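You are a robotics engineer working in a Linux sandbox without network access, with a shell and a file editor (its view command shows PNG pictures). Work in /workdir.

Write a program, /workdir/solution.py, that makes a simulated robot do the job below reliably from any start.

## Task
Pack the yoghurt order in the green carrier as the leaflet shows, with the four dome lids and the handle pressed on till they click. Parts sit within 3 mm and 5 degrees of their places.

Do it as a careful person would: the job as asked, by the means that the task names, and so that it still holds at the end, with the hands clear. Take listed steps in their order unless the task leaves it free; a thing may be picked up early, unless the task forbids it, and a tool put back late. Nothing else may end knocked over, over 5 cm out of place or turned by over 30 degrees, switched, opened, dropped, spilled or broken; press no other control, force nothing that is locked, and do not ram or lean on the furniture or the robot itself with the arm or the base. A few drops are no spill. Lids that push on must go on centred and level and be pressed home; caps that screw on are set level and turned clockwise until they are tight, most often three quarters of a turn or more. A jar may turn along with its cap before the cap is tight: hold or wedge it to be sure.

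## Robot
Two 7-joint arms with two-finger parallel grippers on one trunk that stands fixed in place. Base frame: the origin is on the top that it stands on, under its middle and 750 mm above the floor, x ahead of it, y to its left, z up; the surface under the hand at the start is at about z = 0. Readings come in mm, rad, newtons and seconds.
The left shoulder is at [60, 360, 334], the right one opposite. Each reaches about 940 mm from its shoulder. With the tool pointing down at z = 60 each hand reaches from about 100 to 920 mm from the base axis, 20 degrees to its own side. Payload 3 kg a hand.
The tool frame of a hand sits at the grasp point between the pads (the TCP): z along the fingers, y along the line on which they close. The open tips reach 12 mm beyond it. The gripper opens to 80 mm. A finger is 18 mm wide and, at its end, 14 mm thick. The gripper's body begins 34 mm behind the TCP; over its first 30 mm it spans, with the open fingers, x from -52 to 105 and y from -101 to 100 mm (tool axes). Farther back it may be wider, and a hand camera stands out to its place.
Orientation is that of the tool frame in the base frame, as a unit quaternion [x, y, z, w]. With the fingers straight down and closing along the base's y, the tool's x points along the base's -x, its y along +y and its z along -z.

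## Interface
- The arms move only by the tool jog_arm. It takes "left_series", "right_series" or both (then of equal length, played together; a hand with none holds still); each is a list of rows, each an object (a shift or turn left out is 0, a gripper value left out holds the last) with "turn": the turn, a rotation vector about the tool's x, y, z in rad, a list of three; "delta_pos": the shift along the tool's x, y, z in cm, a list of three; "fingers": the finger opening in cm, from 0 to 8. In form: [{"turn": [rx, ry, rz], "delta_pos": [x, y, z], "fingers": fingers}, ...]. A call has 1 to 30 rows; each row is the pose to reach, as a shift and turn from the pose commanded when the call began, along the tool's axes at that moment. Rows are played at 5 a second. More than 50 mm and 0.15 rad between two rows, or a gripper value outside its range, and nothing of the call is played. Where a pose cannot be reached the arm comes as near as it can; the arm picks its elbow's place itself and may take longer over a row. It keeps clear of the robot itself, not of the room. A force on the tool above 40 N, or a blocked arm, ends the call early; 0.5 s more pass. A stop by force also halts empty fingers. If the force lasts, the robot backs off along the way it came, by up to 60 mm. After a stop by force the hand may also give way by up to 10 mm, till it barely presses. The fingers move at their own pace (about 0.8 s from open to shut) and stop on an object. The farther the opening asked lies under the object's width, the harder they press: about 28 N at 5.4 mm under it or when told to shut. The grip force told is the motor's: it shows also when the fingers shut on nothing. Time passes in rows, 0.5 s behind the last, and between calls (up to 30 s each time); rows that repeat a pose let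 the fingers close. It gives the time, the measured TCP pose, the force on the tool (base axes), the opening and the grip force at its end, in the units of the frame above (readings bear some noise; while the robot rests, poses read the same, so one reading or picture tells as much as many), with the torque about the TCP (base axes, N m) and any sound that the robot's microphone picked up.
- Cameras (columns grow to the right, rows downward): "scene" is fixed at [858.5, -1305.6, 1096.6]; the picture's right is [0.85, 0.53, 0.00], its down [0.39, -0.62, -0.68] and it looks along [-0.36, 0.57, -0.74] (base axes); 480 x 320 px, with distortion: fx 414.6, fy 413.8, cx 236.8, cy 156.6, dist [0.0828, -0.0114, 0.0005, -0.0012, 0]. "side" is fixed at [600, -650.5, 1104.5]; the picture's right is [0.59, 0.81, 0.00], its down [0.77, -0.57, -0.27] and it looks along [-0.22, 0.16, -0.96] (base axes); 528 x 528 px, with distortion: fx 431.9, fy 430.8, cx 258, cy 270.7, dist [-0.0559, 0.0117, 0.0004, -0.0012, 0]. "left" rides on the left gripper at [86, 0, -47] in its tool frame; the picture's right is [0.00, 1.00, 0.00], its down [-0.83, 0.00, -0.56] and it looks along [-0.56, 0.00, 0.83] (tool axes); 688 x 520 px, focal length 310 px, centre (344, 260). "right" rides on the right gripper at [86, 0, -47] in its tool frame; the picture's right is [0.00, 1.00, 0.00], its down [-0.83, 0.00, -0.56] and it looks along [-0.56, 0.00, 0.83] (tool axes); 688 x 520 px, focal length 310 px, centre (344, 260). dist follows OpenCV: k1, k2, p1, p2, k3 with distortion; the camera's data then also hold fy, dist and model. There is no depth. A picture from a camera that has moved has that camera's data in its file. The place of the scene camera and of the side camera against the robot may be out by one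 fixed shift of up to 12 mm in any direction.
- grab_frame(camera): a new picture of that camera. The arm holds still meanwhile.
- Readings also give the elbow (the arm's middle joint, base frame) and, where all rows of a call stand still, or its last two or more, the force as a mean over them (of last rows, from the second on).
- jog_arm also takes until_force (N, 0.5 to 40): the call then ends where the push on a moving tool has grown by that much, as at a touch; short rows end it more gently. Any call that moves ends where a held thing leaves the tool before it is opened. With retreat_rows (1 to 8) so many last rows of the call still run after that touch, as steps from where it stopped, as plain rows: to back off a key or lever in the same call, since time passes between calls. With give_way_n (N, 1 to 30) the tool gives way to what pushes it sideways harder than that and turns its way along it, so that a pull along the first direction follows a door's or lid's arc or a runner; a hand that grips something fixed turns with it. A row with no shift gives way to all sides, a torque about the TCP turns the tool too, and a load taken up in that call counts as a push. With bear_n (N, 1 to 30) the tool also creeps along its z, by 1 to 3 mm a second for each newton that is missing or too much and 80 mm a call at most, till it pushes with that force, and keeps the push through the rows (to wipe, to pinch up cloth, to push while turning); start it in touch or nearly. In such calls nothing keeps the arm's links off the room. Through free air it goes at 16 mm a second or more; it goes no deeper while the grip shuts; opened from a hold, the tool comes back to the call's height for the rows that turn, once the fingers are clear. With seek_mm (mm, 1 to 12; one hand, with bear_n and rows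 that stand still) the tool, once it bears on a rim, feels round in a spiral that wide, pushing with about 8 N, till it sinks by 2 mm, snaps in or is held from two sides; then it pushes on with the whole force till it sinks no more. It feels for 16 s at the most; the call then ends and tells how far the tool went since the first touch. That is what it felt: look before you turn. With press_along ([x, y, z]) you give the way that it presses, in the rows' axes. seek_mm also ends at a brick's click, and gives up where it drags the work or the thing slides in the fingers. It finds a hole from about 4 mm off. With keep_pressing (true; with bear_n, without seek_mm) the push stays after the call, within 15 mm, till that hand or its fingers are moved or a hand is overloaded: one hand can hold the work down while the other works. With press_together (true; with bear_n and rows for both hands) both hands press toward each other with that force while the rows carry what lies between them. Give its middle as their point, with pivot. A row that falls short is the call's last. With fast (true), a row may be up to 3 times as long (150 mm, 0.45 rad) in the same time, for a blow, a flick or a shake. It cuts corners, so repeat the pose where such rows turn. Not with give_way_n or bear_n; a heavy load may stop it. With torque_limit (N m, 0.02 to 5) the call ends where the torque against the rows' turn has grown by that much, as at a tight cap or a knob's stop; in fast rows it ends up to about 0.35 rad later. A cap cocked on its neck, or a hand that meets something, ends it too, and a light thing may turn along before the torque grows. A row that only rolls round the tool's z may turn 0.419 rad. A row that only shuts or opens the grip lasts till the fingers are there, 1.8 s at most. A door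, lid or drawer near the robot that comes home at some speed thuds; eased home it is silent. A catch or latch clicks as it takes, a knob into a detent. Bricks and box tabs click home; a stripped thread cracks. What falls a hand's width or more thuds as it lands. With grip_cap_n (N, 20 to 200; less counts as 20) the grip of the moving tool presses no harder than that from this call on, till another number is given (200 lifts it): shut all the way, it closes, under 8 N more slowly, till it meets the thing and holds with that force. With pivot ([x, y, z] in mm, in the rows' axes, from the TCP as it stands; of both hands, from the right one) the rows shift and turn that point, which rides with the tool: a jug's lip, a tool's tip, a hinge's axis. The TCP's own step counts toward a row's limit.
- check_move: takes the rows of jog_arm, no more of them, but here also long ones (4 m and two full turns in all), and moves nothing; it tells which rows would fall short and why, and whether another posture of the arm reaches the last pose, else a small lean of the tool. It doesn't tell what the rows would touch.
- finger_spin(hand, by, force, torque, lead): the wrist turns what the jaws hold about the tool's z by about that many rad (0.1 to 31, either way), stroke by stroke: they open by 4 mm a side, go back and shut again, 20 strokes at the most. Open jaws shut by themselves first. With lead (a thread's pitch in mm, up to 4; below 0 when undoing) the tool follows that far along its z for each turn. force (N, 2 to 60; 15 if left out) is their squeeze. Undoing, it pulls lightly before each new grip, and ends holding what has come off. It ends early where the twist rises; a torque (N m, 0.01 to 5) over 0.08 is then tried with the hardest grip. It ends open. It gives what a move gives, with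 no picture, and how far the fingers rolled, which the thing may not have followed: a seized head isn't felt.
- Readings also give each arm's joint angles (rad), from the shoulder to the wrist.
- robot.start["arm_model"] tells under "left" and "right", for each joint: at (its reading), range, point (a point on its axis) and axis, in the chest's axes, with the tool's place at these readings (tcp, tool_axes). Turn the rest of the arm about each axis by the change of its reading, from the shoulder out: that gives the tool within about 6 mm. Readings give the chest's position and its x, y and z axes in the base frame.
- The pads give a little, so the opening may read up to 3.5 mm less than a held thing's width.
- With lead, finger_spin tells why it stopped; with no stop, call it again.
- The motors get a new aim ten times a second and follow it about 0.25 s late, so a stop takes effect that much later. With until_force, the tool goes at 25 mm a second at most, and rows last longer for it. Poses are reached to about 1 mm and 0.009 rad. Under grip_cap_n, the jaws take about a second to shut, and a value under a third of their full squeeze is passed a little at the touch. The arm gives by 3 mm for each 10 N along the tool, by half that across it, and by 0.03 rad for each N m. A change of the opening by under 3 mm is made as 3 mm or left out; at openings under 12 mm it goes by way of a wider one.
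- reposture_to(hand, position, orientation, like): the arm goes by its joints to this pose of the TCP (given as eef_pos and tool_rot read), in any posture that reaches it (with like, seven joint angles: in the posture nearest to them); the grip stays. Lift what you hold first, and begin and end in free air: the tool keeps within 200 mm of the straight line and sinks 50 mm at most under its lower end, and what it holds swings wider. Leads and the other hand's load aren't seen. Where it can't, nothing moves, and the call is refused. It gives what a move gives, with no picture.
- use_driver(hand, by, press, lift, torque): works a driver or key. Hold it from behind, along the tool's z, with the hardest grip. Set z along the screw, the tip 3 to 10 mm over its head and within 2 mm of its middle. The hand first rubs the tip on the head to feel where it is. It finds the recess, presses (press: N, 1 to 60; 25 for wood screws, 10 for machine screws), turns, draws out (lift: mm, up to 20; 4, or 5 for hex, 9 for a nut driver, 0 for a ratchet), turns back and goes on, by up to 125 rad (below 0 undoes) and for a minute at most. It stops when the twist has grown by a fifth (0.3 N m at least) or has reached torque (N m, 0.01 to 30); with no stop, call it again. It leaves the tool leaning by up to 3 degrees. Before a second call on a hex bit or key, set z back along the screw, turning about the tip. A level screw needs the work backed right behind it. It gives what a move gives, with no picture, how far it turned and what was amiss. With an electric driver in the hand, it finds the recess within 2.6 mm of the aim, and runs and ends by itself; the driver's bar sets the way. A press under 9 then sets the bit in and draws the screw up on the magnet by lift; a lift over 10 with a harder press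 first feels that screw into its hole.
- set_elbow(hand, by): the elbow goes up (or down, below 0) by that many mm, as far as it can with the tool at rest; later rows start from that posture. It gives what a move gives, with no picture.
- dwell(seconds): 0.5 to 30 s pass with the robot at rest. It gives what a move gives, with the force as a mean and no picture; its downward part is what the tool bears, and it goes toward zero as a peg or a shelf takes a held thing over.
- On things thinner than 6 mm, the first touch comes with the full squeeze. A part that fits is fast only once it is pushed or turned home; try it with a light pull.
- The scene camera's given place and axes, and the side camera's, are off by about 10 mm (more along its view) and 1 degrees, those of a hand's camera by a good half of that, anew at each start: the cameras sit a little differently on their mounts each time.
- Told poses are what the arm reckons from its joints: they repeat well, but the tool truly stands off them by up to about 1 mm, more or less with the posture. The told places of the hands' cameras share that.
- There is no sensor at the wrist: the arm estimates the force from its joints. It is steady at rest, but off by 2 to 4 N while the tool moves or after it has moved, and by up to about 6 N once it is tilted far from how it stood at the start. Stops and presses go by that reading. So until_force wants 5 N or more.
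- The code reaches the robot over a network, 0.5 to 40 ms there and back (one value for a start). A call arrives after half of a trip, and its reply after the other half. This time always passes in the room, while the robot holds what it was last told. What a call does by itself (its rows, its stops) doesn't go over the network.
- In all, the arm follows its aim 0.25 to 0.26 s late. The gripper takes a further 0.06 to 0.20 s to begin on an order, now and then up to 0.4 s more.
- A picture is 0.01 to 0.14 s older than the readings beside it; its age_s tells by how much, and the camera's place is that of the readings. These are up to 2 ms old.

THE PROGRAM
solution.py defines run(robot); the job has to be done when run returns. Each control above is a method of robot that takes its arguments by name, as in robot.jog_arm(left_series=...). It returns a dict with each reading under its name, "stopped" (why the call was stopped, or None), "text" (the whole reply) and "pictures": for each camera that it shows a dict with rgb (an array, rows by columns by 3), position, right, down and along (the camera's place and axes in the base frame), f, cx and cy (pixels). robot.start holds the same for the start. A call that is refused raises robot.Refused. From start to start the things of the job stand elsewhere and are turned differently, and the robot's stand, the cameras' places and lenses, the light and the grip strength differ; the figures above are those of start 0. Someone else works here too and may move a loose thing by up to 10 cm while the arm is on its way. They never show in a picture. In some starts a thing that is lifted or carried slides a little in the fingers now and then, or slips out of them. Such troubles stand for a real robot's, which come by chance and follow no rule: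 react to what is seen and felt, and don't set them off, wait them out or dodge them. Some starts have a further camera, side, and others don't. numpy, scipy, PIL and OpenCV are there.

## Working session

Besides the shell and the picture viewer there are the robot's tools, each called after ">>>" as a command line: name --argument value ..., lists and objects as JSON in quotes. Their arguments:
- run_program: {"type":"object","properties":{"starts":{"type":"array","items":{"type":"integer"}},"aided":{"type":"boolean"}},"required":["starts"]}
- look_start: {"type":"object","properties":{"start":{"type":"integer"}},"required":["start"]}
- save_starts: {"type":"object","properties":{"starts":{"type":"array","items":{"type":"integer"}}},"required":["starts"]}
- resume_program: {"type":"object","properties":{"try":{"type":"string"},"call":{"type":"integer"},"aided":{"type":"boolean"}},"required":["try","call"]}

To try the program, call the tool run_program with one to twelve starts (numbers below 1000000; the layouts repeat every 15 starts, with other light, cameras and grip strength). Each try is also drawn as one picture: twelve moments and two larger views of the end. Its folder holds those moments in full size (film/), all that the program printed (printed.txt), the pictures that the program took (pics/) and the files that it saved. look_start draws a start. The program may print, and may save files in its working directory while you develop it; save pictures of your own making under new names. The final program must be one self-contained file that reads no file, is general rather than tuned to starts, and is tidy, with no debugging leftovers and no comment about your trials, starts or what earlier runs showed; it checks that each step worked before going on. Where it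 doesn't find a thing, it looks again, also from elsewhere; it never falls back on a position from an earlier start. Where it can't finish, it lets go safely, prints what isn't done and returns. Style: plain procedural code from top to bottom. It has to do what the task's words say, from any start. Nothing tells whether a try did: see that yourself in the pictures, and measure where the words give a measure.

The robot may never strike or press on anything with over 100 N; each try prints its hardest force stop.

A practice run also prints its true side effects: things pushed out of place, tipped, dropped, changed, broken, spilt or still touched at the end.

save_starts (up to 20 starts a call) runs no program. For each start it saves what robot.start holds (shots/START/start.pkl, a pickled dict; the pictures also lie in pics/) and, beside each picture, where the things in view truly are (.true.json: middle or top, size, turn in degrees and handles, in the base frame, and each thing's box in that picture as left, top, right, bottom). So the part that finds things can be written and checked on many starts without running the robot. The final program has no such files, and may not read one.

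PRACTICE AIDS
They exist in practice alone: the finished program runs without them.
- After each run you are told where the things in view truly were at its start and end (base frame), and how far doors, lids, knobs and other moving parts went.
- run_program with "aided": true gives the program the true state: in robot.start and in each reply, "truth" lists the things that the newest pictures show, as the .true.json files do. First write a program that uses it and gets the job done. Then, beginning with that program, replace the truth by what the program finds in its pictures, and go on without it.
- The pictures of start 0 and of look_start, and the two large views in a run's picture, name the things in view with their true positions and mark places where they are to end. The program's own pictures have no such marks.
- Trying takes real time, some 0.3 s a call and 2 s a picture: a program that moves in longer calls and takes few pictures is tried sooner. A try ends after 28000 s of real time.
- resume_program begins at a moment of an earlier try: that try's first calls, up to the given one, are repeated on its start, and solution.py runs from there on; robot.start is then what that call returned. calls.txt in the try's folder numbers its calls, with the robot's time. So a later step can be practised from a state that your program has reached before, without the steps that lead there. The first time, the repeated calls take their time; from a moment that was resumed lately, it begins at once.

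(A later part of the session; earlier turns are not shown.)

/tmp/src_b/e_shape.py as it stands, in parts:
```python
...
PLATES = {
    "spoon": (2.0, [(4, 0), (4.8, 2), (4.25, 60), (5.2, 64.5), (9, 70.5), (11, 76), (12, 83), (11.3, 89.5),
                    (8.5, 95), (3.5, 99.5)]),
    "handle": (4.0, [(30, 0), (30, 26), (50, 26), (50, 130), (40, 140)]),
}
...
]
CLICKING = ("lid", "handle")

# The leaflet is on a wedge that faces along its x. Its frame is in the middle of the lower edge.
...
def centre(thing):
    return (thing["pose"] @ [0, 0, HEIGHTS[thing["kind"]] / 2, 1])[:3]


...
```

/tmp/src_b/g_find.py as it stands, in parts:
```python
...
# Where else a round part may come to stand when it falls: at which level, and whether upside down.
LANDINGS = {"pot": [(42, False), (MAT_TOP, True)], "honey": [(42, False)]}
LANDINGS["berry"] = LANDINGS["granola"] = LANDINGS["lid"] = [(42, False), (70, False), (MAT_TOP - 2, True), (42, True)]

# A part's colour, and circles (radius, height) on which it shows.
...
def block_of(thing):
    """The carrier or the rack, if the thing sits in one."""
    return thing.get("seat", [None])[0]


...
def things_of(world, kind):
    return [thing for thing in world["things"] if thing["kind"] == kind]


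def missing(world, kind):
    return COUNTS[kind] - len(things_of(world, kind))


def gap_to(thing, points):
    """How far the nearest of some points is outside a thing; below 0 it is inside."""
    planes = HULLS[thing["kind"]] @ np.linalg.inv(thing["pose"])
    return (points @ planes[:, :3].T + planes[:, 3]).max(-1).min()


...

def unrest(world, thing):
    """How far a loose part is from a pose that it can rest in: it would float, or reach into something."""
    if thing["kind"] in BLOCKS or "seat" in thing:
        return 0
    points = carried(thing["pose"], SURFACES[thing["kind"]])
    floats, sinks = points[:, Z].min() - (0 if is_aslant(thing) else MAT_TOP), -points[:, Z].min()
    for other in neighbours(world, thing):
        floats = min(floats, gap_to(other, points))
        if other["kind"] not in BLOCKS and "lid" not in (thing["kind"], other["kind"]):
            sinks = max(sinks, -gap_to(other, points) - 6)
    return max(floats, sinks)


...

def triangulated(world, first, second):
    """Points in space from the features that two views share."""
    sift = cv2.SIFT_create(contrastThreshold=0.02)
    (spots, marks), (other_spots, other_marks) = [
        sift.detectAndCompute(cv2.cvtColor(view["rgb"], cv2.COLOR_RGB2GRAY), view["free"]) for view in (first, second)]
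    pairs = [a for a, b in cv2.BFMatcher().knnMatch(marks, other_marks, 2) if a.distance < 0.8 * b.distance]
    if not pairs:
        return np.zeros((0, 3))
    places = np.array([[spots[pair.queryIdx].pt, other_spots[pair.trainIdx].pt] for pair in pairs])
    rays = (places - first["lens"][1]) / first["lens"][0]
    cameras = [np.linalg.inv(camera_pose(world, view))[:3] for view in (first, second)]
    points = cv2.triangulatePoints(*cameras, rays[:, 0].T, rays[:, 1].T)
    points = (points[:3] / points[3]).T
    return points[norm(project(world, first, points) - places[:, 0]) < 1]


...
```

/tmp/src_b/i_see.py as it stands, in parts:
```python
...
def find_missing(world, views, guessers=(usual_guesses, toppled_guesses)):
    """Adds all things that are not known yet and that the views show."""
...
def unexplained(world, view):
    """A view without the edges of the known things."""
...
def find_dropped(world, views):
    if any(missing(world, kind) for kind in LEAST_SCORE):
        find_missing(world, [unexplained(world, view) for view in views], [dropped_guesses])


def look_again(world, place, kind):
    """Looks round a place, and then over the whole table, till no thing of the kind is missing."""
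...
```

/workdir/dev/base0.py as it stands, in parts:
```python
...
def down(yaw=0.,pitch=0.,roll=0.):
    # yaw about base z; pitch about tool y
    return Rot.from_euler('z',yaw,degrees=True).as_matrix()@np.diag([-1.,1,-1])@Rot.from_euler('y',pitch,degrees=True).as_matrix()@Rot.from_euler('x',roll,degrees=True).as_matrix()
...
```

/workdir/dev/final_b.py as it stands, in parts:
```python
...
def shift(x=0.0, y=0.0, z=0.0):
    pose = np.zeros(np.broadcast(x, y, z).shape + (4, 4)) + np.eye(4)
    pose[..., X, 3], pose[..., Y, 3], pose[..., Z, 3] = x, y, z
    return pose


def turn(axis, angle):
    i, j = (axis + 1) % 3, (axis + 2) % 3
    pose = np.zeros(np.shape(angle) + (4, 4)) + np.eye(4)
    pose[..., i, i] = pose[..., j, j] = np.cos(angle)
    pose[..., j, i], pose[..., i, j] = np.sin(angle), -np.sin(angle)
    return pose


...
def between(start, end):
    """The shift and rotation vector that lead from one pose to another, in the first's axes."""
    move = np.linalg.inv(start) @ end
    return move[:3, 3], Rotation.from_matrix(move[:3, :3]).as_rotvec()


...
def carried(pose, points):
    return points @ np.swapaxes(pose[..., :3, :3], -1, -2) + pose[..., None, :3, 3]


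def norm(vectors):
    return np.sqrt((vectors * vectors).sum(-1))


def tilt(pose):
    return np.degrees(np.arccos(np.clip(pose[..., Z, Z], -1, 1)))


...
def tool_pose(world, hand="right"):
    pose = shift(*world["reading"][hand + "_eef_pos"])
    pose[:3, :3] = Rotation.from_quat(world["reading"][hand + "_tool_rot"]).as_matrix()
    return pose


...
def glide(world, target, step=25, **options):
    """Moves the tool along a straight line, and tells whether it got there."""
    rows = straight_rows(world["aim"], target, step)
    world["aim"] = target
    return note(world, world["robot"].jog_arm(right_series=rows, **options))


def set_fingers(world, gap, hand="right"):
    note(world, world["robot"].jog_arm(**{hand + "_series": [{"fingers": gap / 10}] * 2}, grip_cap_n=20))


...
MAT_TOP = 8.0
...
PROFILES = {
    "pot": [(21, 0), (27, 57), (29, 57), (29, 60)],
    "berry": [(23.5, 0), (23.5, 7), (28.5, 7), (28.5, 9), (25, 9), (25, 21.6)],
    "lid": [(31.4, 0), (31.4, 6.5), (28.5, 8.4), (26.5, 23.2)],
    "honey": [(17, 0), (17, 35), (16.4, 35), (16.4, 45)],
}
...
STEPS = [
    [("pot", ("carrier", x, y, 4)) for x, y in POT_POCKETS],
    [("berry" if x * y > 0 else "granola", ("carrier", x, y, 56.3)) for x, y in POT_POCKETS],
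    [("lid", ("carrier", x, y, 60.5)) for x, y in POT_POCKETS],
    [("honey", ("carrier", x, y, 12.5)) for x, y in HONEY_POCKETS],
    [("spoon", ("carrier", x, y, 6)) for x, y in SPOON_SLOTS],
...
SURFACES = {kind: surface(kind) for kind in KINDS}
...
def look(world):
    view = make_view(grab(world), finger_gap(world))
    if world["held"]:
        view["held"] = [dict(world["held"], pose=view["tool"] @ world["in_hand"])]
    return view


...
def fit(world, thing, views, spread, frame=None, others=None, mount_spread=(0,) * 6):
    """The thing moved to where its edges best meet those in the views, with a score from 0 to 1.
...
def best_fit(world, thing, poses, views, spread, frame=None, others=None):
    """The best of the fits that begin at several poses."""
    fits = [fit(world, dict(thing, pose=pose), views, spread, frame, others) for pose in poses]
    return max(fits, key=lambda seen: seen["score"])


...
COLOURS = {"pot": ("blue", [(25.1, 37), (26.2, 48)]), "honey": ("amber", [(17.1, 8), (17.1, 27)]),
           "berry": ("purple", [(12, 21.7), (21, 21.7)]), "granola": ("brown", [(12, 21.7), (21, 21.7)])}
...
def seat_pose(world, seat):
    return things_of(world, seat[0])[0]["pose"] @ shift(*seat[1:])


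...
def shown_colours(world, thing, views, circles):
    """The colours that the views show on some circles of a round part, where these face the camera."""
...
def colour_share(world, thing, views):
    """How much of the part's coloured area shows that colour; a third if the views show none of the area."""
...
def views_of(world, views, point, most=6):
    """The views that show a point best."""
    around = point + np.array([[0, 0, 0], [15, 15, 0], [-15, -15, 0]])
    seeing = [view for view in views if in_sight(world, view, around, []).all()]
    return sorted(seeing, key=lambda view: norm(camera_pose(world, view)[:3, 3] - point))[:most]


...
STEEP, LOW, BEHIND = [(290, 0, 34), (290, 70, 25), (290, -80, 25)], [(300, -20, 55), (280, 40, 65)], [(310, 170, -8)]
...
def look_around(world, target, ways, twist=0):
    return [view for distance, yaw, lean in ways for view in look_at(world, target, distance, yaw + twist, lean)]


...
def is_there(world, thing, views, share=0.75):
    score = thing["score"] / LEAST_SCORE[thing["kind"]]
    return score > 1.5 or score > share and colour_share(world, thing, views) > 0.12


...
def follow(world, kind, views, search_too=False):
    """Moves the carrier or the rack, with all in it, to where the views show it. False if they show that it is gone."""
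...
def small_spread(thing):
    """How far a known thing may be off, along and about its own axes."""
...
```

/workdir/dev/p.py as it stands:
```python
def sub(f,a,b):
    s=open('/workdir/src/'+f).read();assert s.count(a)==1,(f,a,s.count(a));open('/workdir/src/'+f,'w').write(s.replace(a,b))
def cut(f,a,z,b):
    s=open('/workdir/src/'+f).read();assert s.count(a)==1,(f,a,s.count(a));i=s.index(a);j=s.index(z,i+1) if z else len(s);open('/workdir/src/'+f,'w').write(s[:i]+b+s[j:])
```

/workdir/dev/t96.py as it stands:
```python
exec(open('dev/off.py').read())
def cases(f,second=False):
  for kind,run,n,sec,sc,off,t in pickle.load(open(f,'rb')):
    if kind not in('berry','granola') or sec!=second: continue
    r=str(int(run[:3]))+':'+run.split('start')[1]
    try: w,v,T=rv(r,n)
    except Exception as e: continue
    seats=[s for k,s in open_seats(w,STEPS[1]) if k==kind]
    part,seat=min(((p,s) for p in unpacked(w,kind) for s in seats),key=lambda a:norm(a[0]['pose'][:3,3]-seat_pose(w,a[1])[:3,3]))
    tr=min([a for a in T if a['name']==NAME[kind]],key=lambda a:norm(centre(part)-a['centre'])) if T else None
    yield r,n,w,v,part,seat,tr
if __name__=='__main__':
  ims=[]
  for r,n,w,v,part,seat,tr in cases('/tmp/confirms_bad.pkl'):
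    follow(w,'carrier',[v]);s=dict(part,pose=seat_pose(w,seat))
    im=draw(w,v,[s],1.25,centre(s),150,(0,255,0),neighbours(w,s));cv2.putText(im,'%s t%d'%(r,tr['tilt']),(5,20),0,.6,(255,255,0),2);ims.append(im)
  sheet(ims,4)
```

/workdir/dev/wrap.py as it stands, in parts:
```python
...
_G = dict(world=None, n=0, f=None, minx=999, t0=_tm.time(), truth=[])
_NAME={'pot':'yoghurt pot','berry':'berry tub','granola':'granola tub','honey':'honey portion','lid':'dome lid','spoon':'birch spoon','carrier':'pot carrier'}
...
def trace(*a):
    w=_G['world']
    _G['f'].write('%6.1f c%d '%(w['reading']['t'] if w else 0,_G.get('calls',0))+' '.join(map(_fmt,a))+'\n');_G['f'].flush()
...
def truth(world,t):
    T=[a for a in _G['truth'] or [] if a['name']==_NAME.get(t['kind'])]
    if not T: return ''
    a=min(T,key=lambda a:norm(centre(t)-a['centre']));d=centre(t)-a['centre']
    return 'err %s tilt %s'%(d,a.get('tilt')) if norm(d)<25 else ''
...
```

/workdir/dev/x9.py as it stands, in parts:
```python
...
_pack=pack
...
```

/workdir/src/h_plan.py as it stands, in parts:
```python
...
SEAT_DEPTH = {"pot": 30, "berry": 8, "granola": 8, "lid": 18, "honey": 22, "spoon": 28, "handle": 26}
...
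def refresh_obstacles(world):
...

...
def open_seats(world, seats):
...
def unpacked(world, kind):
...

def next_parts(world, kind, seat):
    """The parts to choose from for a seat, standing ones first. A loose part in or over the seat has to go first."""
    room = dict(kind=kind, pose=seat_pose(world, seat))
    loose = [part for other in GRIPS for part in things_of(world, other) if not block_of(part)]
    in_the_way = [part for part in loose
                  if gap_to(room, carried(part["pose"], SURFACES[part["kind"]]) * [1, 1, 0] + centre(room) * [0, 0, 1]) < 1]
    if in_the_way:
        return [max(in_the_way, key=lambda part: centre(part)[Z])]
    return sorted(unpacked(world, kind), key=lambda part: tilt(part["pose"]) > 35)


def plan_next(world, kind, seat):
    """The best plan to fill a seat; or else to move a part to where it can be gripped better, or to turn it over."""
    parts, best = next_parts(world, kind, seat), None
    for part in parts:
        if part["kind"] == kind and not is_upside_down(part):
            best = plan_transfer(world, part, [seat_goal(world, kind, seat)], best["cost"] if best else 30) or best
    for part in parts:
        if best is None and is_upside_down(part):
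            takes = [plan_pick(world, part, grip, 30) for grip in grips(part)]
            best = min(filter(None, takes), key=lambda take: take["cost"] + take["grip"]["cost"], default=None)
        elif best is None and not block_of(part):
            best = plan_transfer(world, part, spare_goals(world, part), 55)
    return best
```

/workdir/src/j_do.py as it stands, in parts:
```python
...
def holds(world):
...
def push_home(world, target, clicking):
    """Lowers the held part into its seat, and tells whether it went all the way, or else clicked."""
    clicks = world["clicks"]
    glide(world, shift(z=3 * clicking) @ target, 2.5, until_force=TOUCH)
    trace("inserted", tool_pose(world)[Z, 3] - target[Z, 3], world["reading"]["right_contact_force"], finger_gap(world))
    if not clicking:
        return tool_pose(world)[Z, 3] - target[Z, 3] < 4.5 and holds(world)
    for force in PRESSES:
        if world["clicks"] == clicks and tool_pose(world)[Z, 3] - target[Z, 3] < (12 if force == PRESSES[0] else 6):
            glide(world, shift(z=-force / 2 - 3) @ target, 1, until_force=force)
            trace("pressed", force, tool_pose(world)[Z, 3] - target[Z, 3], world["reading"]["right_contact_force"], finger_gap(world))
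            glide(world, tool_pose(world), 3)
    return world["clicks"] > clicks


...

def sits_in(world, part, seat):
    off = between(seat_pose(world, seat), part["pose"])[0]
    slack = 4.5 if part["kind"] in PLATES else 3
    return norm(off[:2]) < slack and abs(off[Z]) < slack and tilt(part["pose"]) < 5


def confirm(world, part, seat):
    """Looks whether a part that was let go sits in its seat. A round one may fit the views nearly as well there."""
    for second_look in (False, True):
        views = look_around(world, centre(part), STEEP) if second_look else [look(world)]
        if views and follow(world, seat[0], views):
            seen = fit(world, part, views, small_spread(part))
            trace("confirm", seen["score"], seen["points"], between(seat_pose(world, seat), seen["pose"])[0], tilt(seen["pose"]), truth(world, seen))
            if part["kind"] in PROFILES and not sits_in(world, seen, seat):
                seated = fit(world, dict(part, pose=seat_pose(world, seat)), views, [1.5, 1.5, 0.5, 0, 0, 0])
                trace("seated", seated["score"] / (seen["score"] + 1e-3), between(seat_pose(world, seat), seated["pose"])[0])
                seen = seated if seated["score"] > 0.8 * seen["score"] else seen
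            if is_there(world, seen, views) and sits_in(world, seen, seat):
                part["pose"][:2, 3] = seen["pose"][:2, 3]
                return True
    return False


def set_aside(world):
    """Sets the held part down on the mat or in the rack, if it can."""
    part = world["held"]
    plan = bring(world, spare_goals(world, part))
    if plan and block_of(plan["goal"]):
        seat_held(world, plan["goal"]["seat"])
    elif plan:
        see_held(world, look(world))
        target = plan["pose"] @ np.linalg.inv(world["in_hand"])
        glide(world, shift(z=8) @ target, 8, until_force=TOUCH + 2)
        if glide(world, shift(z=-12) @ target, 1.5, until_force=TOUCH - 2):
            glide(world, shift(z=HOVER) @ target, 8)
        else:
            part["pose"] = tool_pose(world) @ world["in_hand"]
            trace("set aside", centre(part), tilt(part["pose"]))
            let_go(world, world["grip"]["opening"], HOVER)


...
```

```bash
cd /workdir; for s in 233 235; do echo == $s; sed -n '/PLAN lid/,$p' runs/040_start$s/log.txt | grep -E "PLAN|inserted|pressed|below|snap" | sed 's/  */ /g' | cut -c1-110; done
```

```text
== 233
 394.8 c226 PLAN lid (45, 45) [ 461.1 -535. 20.2] 0.22 cost 3.24 lean 50.00 w 58 drop 0 True
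 418.3 c237 below 0.00 0 [0. 0. 0.] [1. 0.3]
 421.5 c239 below 0.00 0 [0. 0. 0.] [1. 0.3]
 424.6 c241 inserted 15.36 [-1.6, 2.1, 1.3] 57.80
 425.7 c243 below 0.00 0 [0. 0. 0.] [1. 0.3]
 428.7 c245 inserted 15.37 [-0.3, 1.0, -1.2] 57.80
 441.0 c256 below 0.00 0 [0. 0. 0.] [1. 0.3]
 444.1 c258 below 0.00 0 [0. 0. 0.] [1. 0.3]
 447.7 c260 inserted 3.35 [-1.1, 2.4, -1.4] 57.80
 450.1 c261 ! stopped in row 9 FORCE snap [12.4 0.2 -8.9] 
 450.1 c261 pressed 22 1.25 [-1.4, 2.4, 0.4] 57.80
 455.6 c264 PLAN lid (-45, 45) [ 443.9 -745.8 19.5] 0.75 cost 2.42 lean 30.00 w 58 drop 0 True
 476.2 c275 below 0.43 48 [-0.1 -0.1 -0. ] [-0.7 0.4]
 480.1 c277 below 0.49 11 [0. 0. 0.] [-0.8 0.3]
 483.7 c279 inserted 2.76 [-0.6, -1.2, -1.9] 58.80
 486.2 c280 ! stopped in row 10 FORCE snap [ 6.6 -0. -13.4] 
 486.2 c280 pressed 22 0.86 [0.6, 0.3, -4.4] 58.80
 491.7 c283 PLAN lid (45, -45) [ 348.4 -902.1 17.5] 9.43 cost 1.54 lean 20.00 w 58 drop 0 True
 510.8 c294 below 0.34 71 [-1.2 -0.1 -0.1] [ 0.1 -0.3]
 514.6 c296 below 0.44 17 [ 0.9 -0.1 0.1] [-1.1 -0.5]
 518.1 c298 inserted 10.06 [-1.0, -0.8, -0.8] 56.60
 521.6 c299 ! stopped in row 14 FORCE snap [ 4.9 0.2 -17.5] 
 521.6 c299 pressed 22 4.16 [-0.6, -0.9, 0.2] 56.60
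 527.1 c302 PLAN lid (-45, -45) [ 444.4 -896.9 17.4] 11.42 cost 1.51 lean 10.00 w 58 drop 0 True
 544.0 c313 below 0.45 79 [-0.6 0.4 -0. ] [0.7 0.5]
 547.6 c315 below 0.46 33 [-0.3 -0.3 -0. ] [0.1 0.9]
 551.1 c317 inserted 2.73 [-0.5, -1.0, -0.5] 58.80
 553.9 c318 ! stopped in row 11 FORCE snap [ 1.8 -0.1 -14.9] 
 553.9 c318 pressed 22 1.03 [-0.8, -0.1, 1.0] 58.80
== 235
 347.0 c203 PLAN lid (45, -45) [ 447.5 -751.7 19.7] 0.39 cost 1.46 lean 20.00 w 58 drop 0 True
 364.6 c214 below 0.53 74 [ 0.1 -0.1 0.1] [-0.7 -0.4]
 368.4 c216 below 0.54 32 [-0.4 0.5 -0. ] [-0.6 -0.5]
 372.1 c218 inserted 7.32 [-0.3, -2.3, 2.8] 58.80
 375.6 c219 ! stopped in row 15 FORCE snap [ 4.7 -0.5 -14. ] 
 375.6 c219 pressed 22 0.72 [-1.7, -0.4, 3.8] 58.80
 381.1 c222 PLAN lid (45, 45) [ 315.3 -858.2 19.4] 0.26 cost 1.37 lean 20.00 w 58 drop 0 True
 399.9 c233 below 0.38 74 [-0. -0.1 0.1] [-2.1 0.7]
 403.6 c235 below 0.45 32 [-0.1 0.4 0. ] [-2.2 0.6]
 407.3 c237 inserted 2.69 [-0.8, 0.6, 2.3] 58.10
 409.9 c238 ! stopped in row 10 FORCE snap [ 4.5 0.4 -14.3] 
 409.9 c238 pressed 22 0.99 [0.0, 0.9, 3.0] 58.10
 415.4 c241 PLAN lid (-45, -45) [ 484.7 -652.5 19.7] 0.34 cost 0.53 lean -0.00 w 58 drop 0 True
 429.2 c252 below 0.32 93 [0.5 0.3 0.1] [-2.5 -0.7]
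 432.6 c254 below 0.42 47 [-0.1 -0.8 0.1] [-2. -0.3]
 436.2 c256 inserted 3.27 [-1.3, -1.3, 2.7] 58.80
 439.2 c257 ! stopped in row 12 FORCE snap [ -0.7 0.1 -15.6] 
 439.2 c257 pressed 22 1.57 [-0.2, -0.6, 3.3] 58.80
 444.7 c260 PLAN lid (-45, 45) [ 474. -896.2 18.4] 13.47 cost 0.92 lean -0.00 w 58 drop 0 True
 460.8 c271 below 0.27 85 [-0.7 0.2 -0.1] [2.7 1.1]
 464.1 c273 below 0.27 31 [-0.7 -1.4 0. ] [2.7 1.1]
 467.5 c275 inserted 12.22 [-0.9, 0.8, 2.7] 59.10
 468.6 c277 below 0.25 36 [ 0.3 -2.2 0.2] [2.7 1.1]
 472.1 c279 inserted 10.30 [-1.9, -1.8, 2.9] 59.10
 474.8 c280 pressed 22 10.40 [-1.0, 0.2, 5.5] 59.10
 489.0 c291 below 0.28 79 [-0.3 -2. 0. ] [2.7 1.1]
 492.4 c293 below 0.26 33 [-0.6 -1.2 0.1] [2.7 1.1]
 495.9 c295 inserted 10.77 [0.2, 0.0, 3.7] 59.10
 498.6 c296 pressed 22 10.57 [-0.4, -0.9, 5.6] 59.10
 500.4 c299 below 0.25 38 [-0.5 -0.7 0. ] [2.7 1.1]
 504.0 c301 inserted 9.51 [0.7, -0.4, 2.2] 59.10
 506.7 c302 pressed 22 9.41 [0.1, -0.5, 3.1] 59.10
 522.7 c313 below 0.28 78 [ 0.1 -1.9 0.1] [2.7 1.1]
 525.9 c315 below 0.54 50 [-3.4 -0.1 0.1] [2.7 1.1]
 529.4 c317 inserted 3.46 [1.3, -1.8, 0.6] 58.80
 532.3 c318 pressed 22 1.76 [-0.9, -2.0, 2.4] 58.80
 536.8 c320 ! stopped in row 16 FORCE snap [ -0.3 -0.2 -16.6] 
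 536.8 c320 pressed 30 -1.44 [-1.8, 0.1, 3.6] 59.80
```

```bash
cd /workdir; export OMP_NUM_THREADS=1; cat > dev/t98.py <<'E'
__name__='x';exec(open('dev/t96.py').read())
out=[];emp=[]
for r,n,w,v,part,seat,tr in cases('/tmp/confirms.pkl'):
    follow(w,'carrier',[v]);lev=fit(w,dict(part,pose=seat_pose(w,seat)),[v],[1.5,1.5,.5,0,0,0])
    out.append((lev['score'],colour_share(w,lev,[v])))
    if out[-1][1]<.3: print(r,n,part['kind'],out[-1])
    for k,s in open_seats(w,STEPS[1]):
        if s!=seat and views_of(w,[v],seat_pose(w,s)[:3,3]):
            e=fit(w,dict(kind=k,pose=seat_pose(w,s)),[v],[1.5,1.5,.5,0,0,0]);emp.append((e['score'],colour_share(w,e,[v]),len(shown_colours(w,e,[v],COLOURS[k][1]))))
print(np.percentile(out,[0,2,10,50,90,100],axis=0));emp=np.array(emp);emp=emp[emp[:,2]>20];print(len(emp),np.percentile(emp,[0,10,50,90,98,100],axis=0))
E
python3 dev/t98.py
```

```text
14:36 83 granola (np.float64(0.4499403345751841), np.float64(0.058823529411764705))
14:40 64 berry (np.float64(0.48064340339630746), np.float64(0.29411764705882354))
[[0.29 0.06]
 [0.37 0.38]
 [0.4  0.78]
 [0.47 0.88]
 [0.54 0.94]
 [0.62 0.96]]
78 [[ 0.3   0.02 22.  ]
 [ 0.34  0.02 34.  ]
 [ 0.4   0.02 48.  ]
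 [ 0.45  0.03 48.  ]
 [ 0.5   0.07 48.  ]
 [ 0.51  0.36 48.  ]]
```

```bash
cd /workdir; cat > /tmp/e.py <<'E'
exec(open('/workdir/dev/p.py').read())
cut('j_do.py','def sits_in(world, part, seat):','def set_aside','''def sits_in(world, part, seat):
    off = between(seat_pose(world, seat), part["pose"])[0]
    slack = 4.5 if part["kind"] in PLATES else 3
    return norm(off[:2]) < slack and abs(off[Z]) < slack and tilt(part["pose"]) < 5


def confirm(world, part, seat):
    """Looks whether a part that was let go sits in its seat. A tub's tilt hardly shows; that it is level was felt."""
    for second_look in (False, True):
        views = look_around(world, centre(part), STEEP) if second_look else [look(world)]
        if not views or not follow(world, seat[0], views):
            continue
        if part["kind"] in TUBS:
            seen = fit(world, dict(part, pose=seat_pose(world, seat)), views, [1.5, 1.5, 0.5, 0, 0, 0])
            there = colour_share(world, seen, views) > 0.35
        else:
            seen = fit(world, part, views, small_spread(part))
            there = is_there(world, seen, views)
        trace("confirm", seen["score"], seen["points"], between(seat_pose(world, seat), seen["pose"])[0], tilt(seen["pose"]), there, truth(world, seen))
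        if there and sits_in(world, seen, seat):
            part["pose"][:2, 3] = seen["pose"][:2, 3]
            return True
    return False


''')
sub('j_do.py','''        return tool_pose(world)[Z, 3] - target[Z, 3] < 4.5 and holds(world)
''','''        slack = min(0.3 * SEAT_DEPTH[world["held"]["kind"]] + world["doubt"], 4.5)
        return tool_pose(world)[Z, 3] - target[Z, 3] < slack and holds(world)
''')
sub('e_shape.py','CLICKING = ("lid", "handle")\n','TUBS, CLICKING = ("berry", "granola"), ("lid", "handle")\n')
E
python3 /tmp/e.py; grep -n '"berry"' src/*.py
```

```text
src/e_shape.py:8:    "berry": [(23.5, 0), (23.5, 7), (28.5, 7), (28.5, 9), (25, 9), (25, 21.6)],
src/e_shape.py:14:    "berry": [(28.5, 7), (28.5, 9.2), (25.3, 9.3), (24.9, 21.6)],
src/e_shape.py:18:PROFILES["granola"], RINGS["granola"] = PROFILES["berry"], RINGS["berry"]
src/e_shape.py:43:    [("berry" if x * y > 0 else "granola", ("carrier", x, y, 56.3)) for x, y in POT_POCKETS],
src/e_shape.py:49:TUBS, CLICKING = ("berry", "granola"), ("lid", "handle")
src/g_find.py:7:          "pot": 4, "honey": 2, "berry": 2, "granola": 2, "lid": 4}
src/g_find.py:9:               "pot": 0.36, "honey": 0.28, "berry": 0.28, "granola": 0.28, "lid": 0.25}
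src/g_find.py:13:LANDINGS["berry"] = LANDINGS["granola"] = LANDINGS["lid"] = [(42, False), (70, False), (MAT_TOP - 2, True), (42, True)]
src/g_find.py:17:           "berry": ("purple", [(12, 21.7), (21, 21.7)]), "granola": ("brown", [(12, 21.7), (21, 21.7)])}
src/h_plan.py:7:    "berry": [(0, 11, 50, 70, 0)],
src/h_plan.py:16:FOOT_GRIPS = {"pot": (22, 46, 70), "berry": (14, 57, 76), "granola": (14, 57, 76), "lid": (13, 62, 80),
src/h_plan.py:27:SEAT_DEPTH = {"pot": 30, "berry": 8, "granola": 8, "lid": 18, "honey": 22, "spoon": 28, "handle": 26}
```

```bash
cd /workdir; cat > /tmp/e.py <<'E'
exec(open('/workdir/dev/p.py').read())
sub('g_find.py','''LANDINGS = {"pot": [(42, False), (MAT_TOP, True)], "honey": [(42, False)]}
LANDINGS["berry"] = LANDINGS["granola"] = LANDINGS["lid"] = [(42, False), (70, False), (MAT_TOP - 2, True), (42, True)]
''','''LANDINGS = {kind: [(42, False), (70, False), (88, False), (MAT_TOP - 2, True), (42, True)] for kind in (*TUBS, "lid")}
LANDINGS.update(pot=[(42, False), (MAT_TOP, True)], honey=[(42, False), (90, False)])
''')
sub('g_find.py','''def unrest(world, thing):''','''def in_the_way(world, kind, seat):
    """The loose parts that are in or over a seat."""
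    room = dict(kind=kind, pose=seat_pose(world, seat))
    flatten = shift(z=centre(room)[Z]) @ np.diag([1, 1, 0, 1])
    return [thing for other in (*PROFILES, *PLATES) for thing in things_of(world, other)
            if not block_of(thing) and gap_to(room, carried(flatten @ thing["pose"], SURFACES[other])) < 1]


def unrest(world, thing):''')
sub('g_find.py','''def triangulated(world, first, second):''','''def find_stacked(world, views):
    """Adds a missing tub whose colour shows in a pot, and a missing lid where a packed tub's colour is hidden."""
    for _, seat in STEPS[1]:
        pose = seat_pose(world, seat)
        near = views_of(world, views, pose[:3, 3])
        tubs = [thing for thing in world["things"] if thing.get("seat") == seat]
        for kind in ["lid"] if tubs else TUBS:
            thing = dict(kind=kind, pose=pose @ shift(z=8 if tubs else 3))
            if missing(world, kind) and not in_the_way(world, kind, seat):
                if colour_share(world, tubs[0], near) < 0.15 if tubs else colour_share(world, thing, near) > 0.4:
                    leaning = thing["pose"] @ turn(Z, np.radians(np.arange(0, 360, 60))) @ turn(Y, 0.25)
                    world["things"].append(best_fit(world, thing, [thing["pose"], *leaning], near, [3, 3, 2, 4, 4, 0]))
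                    trace("stacked", kind, centre(world["things"][-1]), tilt(world["things"][-1]["pose"]), world["things"][-1]["score"], truth(world, world["things"][-1]))


def triangulated(world, first, second):''')
sub('i_see.py','''        find_missing(world, [unexplained(world, view) for view in views], [dropped_guesses])
''','''        find_missing(world, [unexplained(world, view) for view in views], [dropped_guesses])
        find_stacked(world, views)
        refresh_obstacles(world)
''')
cut('h_plan.py','def next_parts(world, kind, seat):','def plan_next','''def next_parts(world, kind, seat):
    """The parts to choose from for a seat, standing ones first. But what is in the way has to go, from the top down."""
    topmost = sorted(in_the_way(world, kind, seat), key=lambda part: centre(part)[Z])[-1:]
    return topmost or sorted(unpacked(world, kind), key=lambda part: tilt(part["pose"]) > 35)


''')
E
python3 /tmp/e.py; cat dev/x6.py | head -40
```

```text
DROP_P=dict(pot=.12,berry=.15,granola=.15,lid=.2,honey=.35,spoon=.15,handle=.3);MAXD=4
```

```bash
cd /workdir; cat > /tmp/e.py <<'E'
exec(open('/workdir/dev/p.py').read())
sub('i_see.py','''        find_missing(world, [unexplained(world, view) for view in views], [dropped_guesses])
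        find_stacked(world, views)
        refresh_obstacles(world)
''','''        find_stacked(world, views)
        find_missing(world, [unexplained(world, view) for view in views], [dropped_guesses])
''')
E
python3 /tmp/e.py; cat > dev/x10.py <<'E'
# practice harness: tubs and lids fall out of the hand over their own or another pot; stops after the lids
_insert=insert;_done=set();_r=np.random.default_rng(int(_tm.time()));_pack=pack
def insert(world,plan):
    kind=world['held']['kind'];seat=plan['goal']['seat']
    if kind in('berry','granola','lid') and seat not in _done:
        _done.add(seat)
        if _r.uniform()<.55:
            own=_r.uniform()<.5;d=_r.normal(0,4,2)
            other=[s for _,s in STEPS[1] if s[:3]!=seat[:3]][_r.integers(3)]
            if not own: d+=(seat_pose(world,other)-seat_pose(world,seat))[:2,3]
            z=-_r.uniform(10,45) if own else -_r.uniform(0,20)
            glide(world,shift(*d)@world['aim'],10,until_force=10);glide(world,shift(z=z)@world['aim'],10,until_force=10)
            set_fingers(world,80);look(world)
            c=centre(dict(kind=kind,pose=tool_pose(world)@world['in_hand']));T=[a for a in _G['truth'] if a['name']==_NAME[kind]]
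            a=min(T,key=lambda a:norm(c-a['centre'])) if T else None
            print('drop',kind,'own' if own else 'other','c%d'%_G['calls'],a and ((a['centre']-c).round().tolist(),a['centre'][2],a['tilt']));trace('DROP',kind,own)
            return False
    return _insert(world,plan)
def pack(world):
    global STEPS
    keep=STEPS;STEPS=STEPS[:3];_pack(world)
E
sh dev/build.sh dev/x10.py
```

```text
(no output)
```

>>> run_program --starts '[236,237,238,239]' --aided true

```text
start 236: the program ran to its end; ended at 687 s after 422 calls; force stops 0; side effects: none; picture: runs/041_start236/film.png
truly, at the start (base frame, mm): pot carrier middle [362.0, -483.0, 25.0], turned 90.0 degrees; yoghurt pot middle [219.0, -460.0, 38.0], turned 24.0 degrees; granola tub middle [413.0, -283.0, 19.0], turned 90.0 degrees; birch spoon middle [314.0, -267.0, 62.0], turned 90.0 degrees; yoghurt pot middle [248.0, -743.0, 38.0], turned -138.0 degrees; berry tub middle [516.0, -351.0, 19.0], turned -35.0 degrees; birch spoon middle [314.0, -217.0, 62.0], turned 90.0 degrees; yoghurt pot middle [363.0, -668.0, 38.0], turned -170.0 degrees; granola tub middle [425.0, -185.0, 19.0], turned 43.0 degrees; birch spoon middle [314.0, -167.0, 62.0], turned 90.0 degrees; yoghurt pot middle [570.0, -723.0, 35.0], turned -27.0 degrees; berry tub middle [506.0, -192.0, 19.0], turned 90.0 degrees; birch spoon middle [315.0, -117.0, 62.0], turned 90.0 degrees; honey portion middle [388.0, -89.0, 31.0], turned -143.0 degrees; honey portion middle [534.0, -127.0, 31.0], turned 68.0 degrees; dome lid middle [546.0, -521.0, 20.0], turned -9.0 degrees
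truly, at the end (base frame, mm): pot carrier middle [362.0, -482.0, 25.0], turned 89.0 degrees; yoghurt pot middle [407.0, -528.0, 42.0], turned 31.0 degrees; granola tub middle [409.0, -438.0, 81.0], turned 103.0 degrees; birch spoon middle [314.0, -267.0, 62.0], turned 90.0 degrees; yoghurt pot middle [318.0, -526.0, 42.0], turned -120.0 degrees; berry tub middle [407.0, -528.0, 81.0], turned -163.0 degrees; birch spoon middle [314.0, -217.0, 62.0], turned 90.0 degrees; yoghurt pot middle [409.0, -438.0, 42.0], turned -141.0 degrees; granola tub middle [425.0, -185.0, 19.0], turned 43.0 degrees; birch spoon middle [314.0, -167.0, 62.0], turned 90.0 degrees; yoghurt pot middle [319.0, -437.0, 42.0], turned -72.0 degrees; berry tub middle [318.0, -436.0, 75.0], turned 129.0 degrees; birch spoon middle [315.0, -117.0, 62.0], turned 90.0 degrees; honey portion middle [388.0, -89.0, 31.0], turned -143.0 degrees; honey portion middle [534.0, -127.0, 31.0], turned 68.0 degrees; dome lid middle [547.0, -521.0, 20.0], turned -9.0 degrees
drop berry other c144 ([-31.0, -8.0, -57.0], 83.0, 180)
The berry has slipped out of the fingers.
drop granola own c322 ([-11.0, 22.0, -36.0], 83.0, 180)
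The granola has slipped out of the fingers.
drop berry own c390 ([-1.0, -1.0, -22.0], 81.0, 168)
The berry has slipped out of the fingers.
Not packed: granola, lid, lid, lid, lid
t 687 real 557 views 150 elbow -2

start 237: the program ran to its end; ended at 742 s after 494 calls; force stops 0; side effects: none; picture: runs/041_start237/film.png
truly, at the start (base frame, mm): pot carrier middle [370.0, -509.0, 25.0], turned 90.0 degrees; yoghurt pot middle [123.0, -515.0, 30.0], turned 93.0 degrees; granola tub middle [550.0, -509.0, 19.0], turned -92.0 degrees; birch spoon middle [319.0, -294.0, 62.0], turned 90.0 degrees; yoghurt pot middle [247.0, -689.0, 38.0], turned 107.0 degrees; berry tub middle [539.0, -326.0, 19.0], turned 138.0 degrees; birch spoon middle [319.0, -244.0, 62.0], turned 90.0 degrees; yoghurt pot middle [414.0, -696.0, 38.0], turned 105.0 degrees; granola tub middle [433.0, -294.0, 19.0], turned 62.0 degrees; birch spoon middle [319.0, -194.0, 62.0], turned 90.0 degrees; yoghurt pot middle [416.0, -799.0, 38.0], turned -36.0 degrees; berry tub middle [563.0, -210.0, 19.0], turned 123.0 degrees; birch spoon middle [319.0, -144.0, 62.0], turned 90.0 degrees; honey portion middle [541.0, -34.0, 17.0], turned 0.0 degrees; honey portion middle [390.0, -109.0, 31.0], turned -25.0 degrees; dome lid middle [513.0, -650.0, 20.0], turned -139.0 degrees
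truly, at the end (base frame, mm): pot carrier middle [375.0, -510.0, 25.0], turned 92.0 degrees; yoghurt pot middle [421.0, -554.0, 42.0], turned 80.0 degrees; granola tub middle [419.0, -463.0, 75.0], turned -106.0 degrees; birch spoon middle [319.0, -294.0, 62.0], turned 90.0 degrees; yoghurt pot middle [419.0, -464.0, 42.0], turned 157.0 degrees; berry tub middle [327.0, -470.0, 97.0], turned 175.0 degrees; birch spoon middle [319.0, -244.0, 62.0], turned 90.0 degrees; yoghurt pot middle [331.0, -555.0, 42.0], turned 111.0 degrees; granola tub middle [332.0, -556.0, 81.0], turned 62.0 degrees; birch spoon middle [319.0, -194.0, 62.0], turned 90.0 degrees; yoghurt pot middle [329.0, -466.0, 42.0], turned -111.0 degrees; berry tub middle [330.0, -467.0, 75.0], turned 107.0 degrees; birch spoon middle [319.0, -144.0, 62.0], turned 90.0 degrees; honey portion middle [541.0, -34.0, 17.0], turned 0.0 degrees; honey portion middle [389.0, -109.0, 31.0], turned -25.0 degrees; dome lid middle [513.0, -650.0, 20.0], turned -139.0 degrees
drop berry other c139 ([-154.0, -23.0, -129.0], 11.0, 0)
The berry has slipped out of the fingers.
drop granola own c183 ([-19.0, 14.0, -35.0], 83.0, 180)
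The granola has slipped out of the fingers.
drop granola own c331 ([0.0, -2.0, -27.0], 75.0, 0)
The granola has slipped out of the fingers.
drop berry other c377 ([2.0, -1.0, -36.0], 97.0, 0)
The berry has slipped out of the fingers.
Not packed: berry, lid, lid, lid, lid
t 742 real 607 views 189 elbow -12

start 238: the program ran to its end; ended at 614 s after 386 calls; force stops 0; side effects: none; picture: runs/041_start238/film.png
truly, at the start (base frame, mm): pot carrier middle [318.0, -455.0, 25.0], turned 90.0 degrees; yoghurt pot middle [193.0, -735.0, 38.0], turned 68.0 degrees; granola tub middle [367.0, -255.0, 19.0], turned 90.0 degrees; birch spoon middle [267.0, -241.0, 62.0], turned 90.0 degrees; yoghurt pot middle [277.0, -852.0, 38.0], turned -96.0 degrees; berry tub middle [505.0, -326.0, 19.0], turned -86.0 degrees; birch spoon middle [267.0, -191.0, 62.0], turned 90.0 degrees; yoghurt pot middle [323.0, -655.0, 38.0], turned 90.0 degrees; granola tub middle [392.0, -6.0, 16.0], turned 41.0 degrees; birch spoon middle [267.0, -141.0, 62.0], turned 90.0 degrees; yoghurt pot middle [342.0, -744.0, 38.0], turned -150.0 degrees; berry tub middle [495.0, -46.0, 19.0], turned -51.0 degrees; birch spoon middle [267.0, -91.0, 62.0], turned 90.0 degrees; honey portion middle [461.0, -242.0, 31.0], turned 18.0 degrees; honey portion middle [312.0, 17.0, 17.0], turned -177.0 degrees; dome lid middle [469.0, -464.0, 20.0], turned -121.0 degrees
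truly, at the end (base frame, mm): pot carrier middle [317.0, -455.0, 25.0], turned 90.0 degrees; yoghurt pot middle [363.0, -500.0, 42.0], turned 98.0 degrees; granola tub middle [363.0, -411.0, 75.0], turned 7.0 degrees; birch spoon middle [267.0, -241.0, 62.0], turned 90.0 degrees; yoghurt pot middle [363.0, -410.0, 42.0], turned -48.0 degrees; berry tub middle [363.0, -413.0, 97.0], turned -102.0 degrees; birch spoon middle [267.0, -191.0, 62.0], turned 90.0 degrees; yoghurt pot middle [273.0, -501.0, 42.0], turned 103.0 degrees; granola tub middle [273.0, -501.0, 75.0], turned -54.0 degrees; birch spoon middle [267.0, -141.0, 62.0], turned 90.0 degrees; yoghurt pot middle [272.0, -410.0, 42.0], turned -135.0 degrees; berry tub middle [271.0, -410.0, 75.0], turned -174.0 degrees; birch spoon middle [267.0, -91.0, 62.0], turned 90.0 degrees; honey portion middle [461.0, -242.0, 31.0], turned 18.0 degrees; honey portion middle [312.0, 17.0, 17.0], turned -177.0 degrees; dome lid middle [469.0, -464.0, 20.0], turned -121.0 degrees
drop berry other c148 ([1.0, 1.0, -50.0], 79.0, 13)
The berry has slipped out of the fingers.
drop granola own c193 ([-2.0, -0.0, -49.0], 79.0, 11)
The granola has slipped out of the fingers.
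drop berry other c279 ([-3.0, 2.0, -33.0], 97.0, 0)
The berry has slipped out of the fingers.
Not packed: berry, lid, lid, lid, lid
t 614 real 518 views 149 elbow -32

start 239: the program ran to its end; ended at 1272 s after 774 calls; force stops 0; side effects: none; picture: runs/041_start239/film.png
truly, at the start (base frame, mm): pot carrier middle [402.0, -442.0, 25.0], turned -70.0 degrees; yoghurt pot middle [181.0, -566.0, 38.0], turned 62.0 degrees; granola tub middle [337.0, -242.0, 19.0], turned 92.0 degrees; birch spoon middle [237.0, -229.0, 62.0], turned 92.0 degrees; yoghurt pot middle [242.0, -751.0, 38.0], turned 11.0 degrees; berry tub middle [455.0, -246.0, 19.0], turned -4.0 degrees; birch spoon middle [236.0, -179.0, 62.0], turned 92.0 degrees; yoghurt pot middle [303.0, -643.0, 38.0], turned 92.0 degrees; granola tub middle [335.0, -150.0, 19.0], turned 92.0 degrees; birch spoon middle [234.0, -129.0, 62.0], turned 92.0 degrees; yoghurt pot middle [355.0, -739.0, 38.0], turned 177.0 degrees; berry tub middle [464.0, -152.0, 19.0], turned 33.0 degrees; birch spoon middle [233.0, -79.0, 62.0], turned 92.0 degrees; honey portion middle [373.0, -11.0, 31.0], turned 175.0 degrees; honey portion middle [354.0, -78.0, 31.0], turned -26.0 degrees; dome lid middle [433.0, -639.0, 20.0], turned 92.0 degrees
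truly, at the end (base frame, mm): pot carrier middle [402.0, -442.0, 25.0], turned -70.0 degrees; yoghurt pot middle [460.0, -468.0, 42.0], turned 106.0 degrees; granola tub middle [429.0, -383.0, 75.0], turned 93.0 degrees; birch spoon middle [237.0, -229.0, 62.0], turned 92.0 degrees; yoghurt pot middle [375.0, -500.0, 42.0], turned 42.0 degrees; berry tub middle [460.0, -468.0, 75.0], turned -47.0 degrees; birch spoon middle [236.0, -179.0, 62.0], turned 92.0 degrees; yoghurt pot middle [428.0, -384.0, 42.0], turned 136.0 degrees; granola tub middle [375.0, -500.0, 75.0], turned 52.0 degrees; birch spoon middle [234.0, -129.0, 62.0], turned 92.0 degrees; yoghurt pot middle [345.0, -416.0, 42.0], turned -144.0 degrees; berry tub middle [345.0, -416.0, 75.0], turned -11.0 degrees; birch spoon middle [233.0, -79.0, 62.0], turned 92.0 degrees; honey portion middle [373.0, -11.0, 31.0], turned 175.0 degrees; honey portion middle [354.0, -78.0, 31.0], turned -26.0 degrees; dome lid middle [345.0, -416.0, 80.0], turned 92.0 degrees
The pot has slipped out of the fingers.
drop berry other c148 ([-3.0, -0.0, -60.0], 80.0, 22)
The berry has slipped out of the fingers.
drop granola own c228 ([-4.0, 3.0, -40.0], 79.0, 22)
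The granola has slipped out of the fingers.
drop granola own c272 ([-0.0, -1.0, -28.0], 75.0, 0)
The granola has slipped out of the fingers.
drop berry other c316 ([-9.0, -5.0, -36.0], 97.0, 0)
The berry has slipped out of the fingers.
drop lid own c360 ([94.0, -218.0, -103.0], 20.0, 0)
The lid has slipped out of the fingers.
drop lid other c426 ([-34.0, 81.0, -61.0], 80.0, 0)
The lid has slipped out of the fingers.
Not packed: lid
t 1272 real 1024 views 243 elbow -41
```

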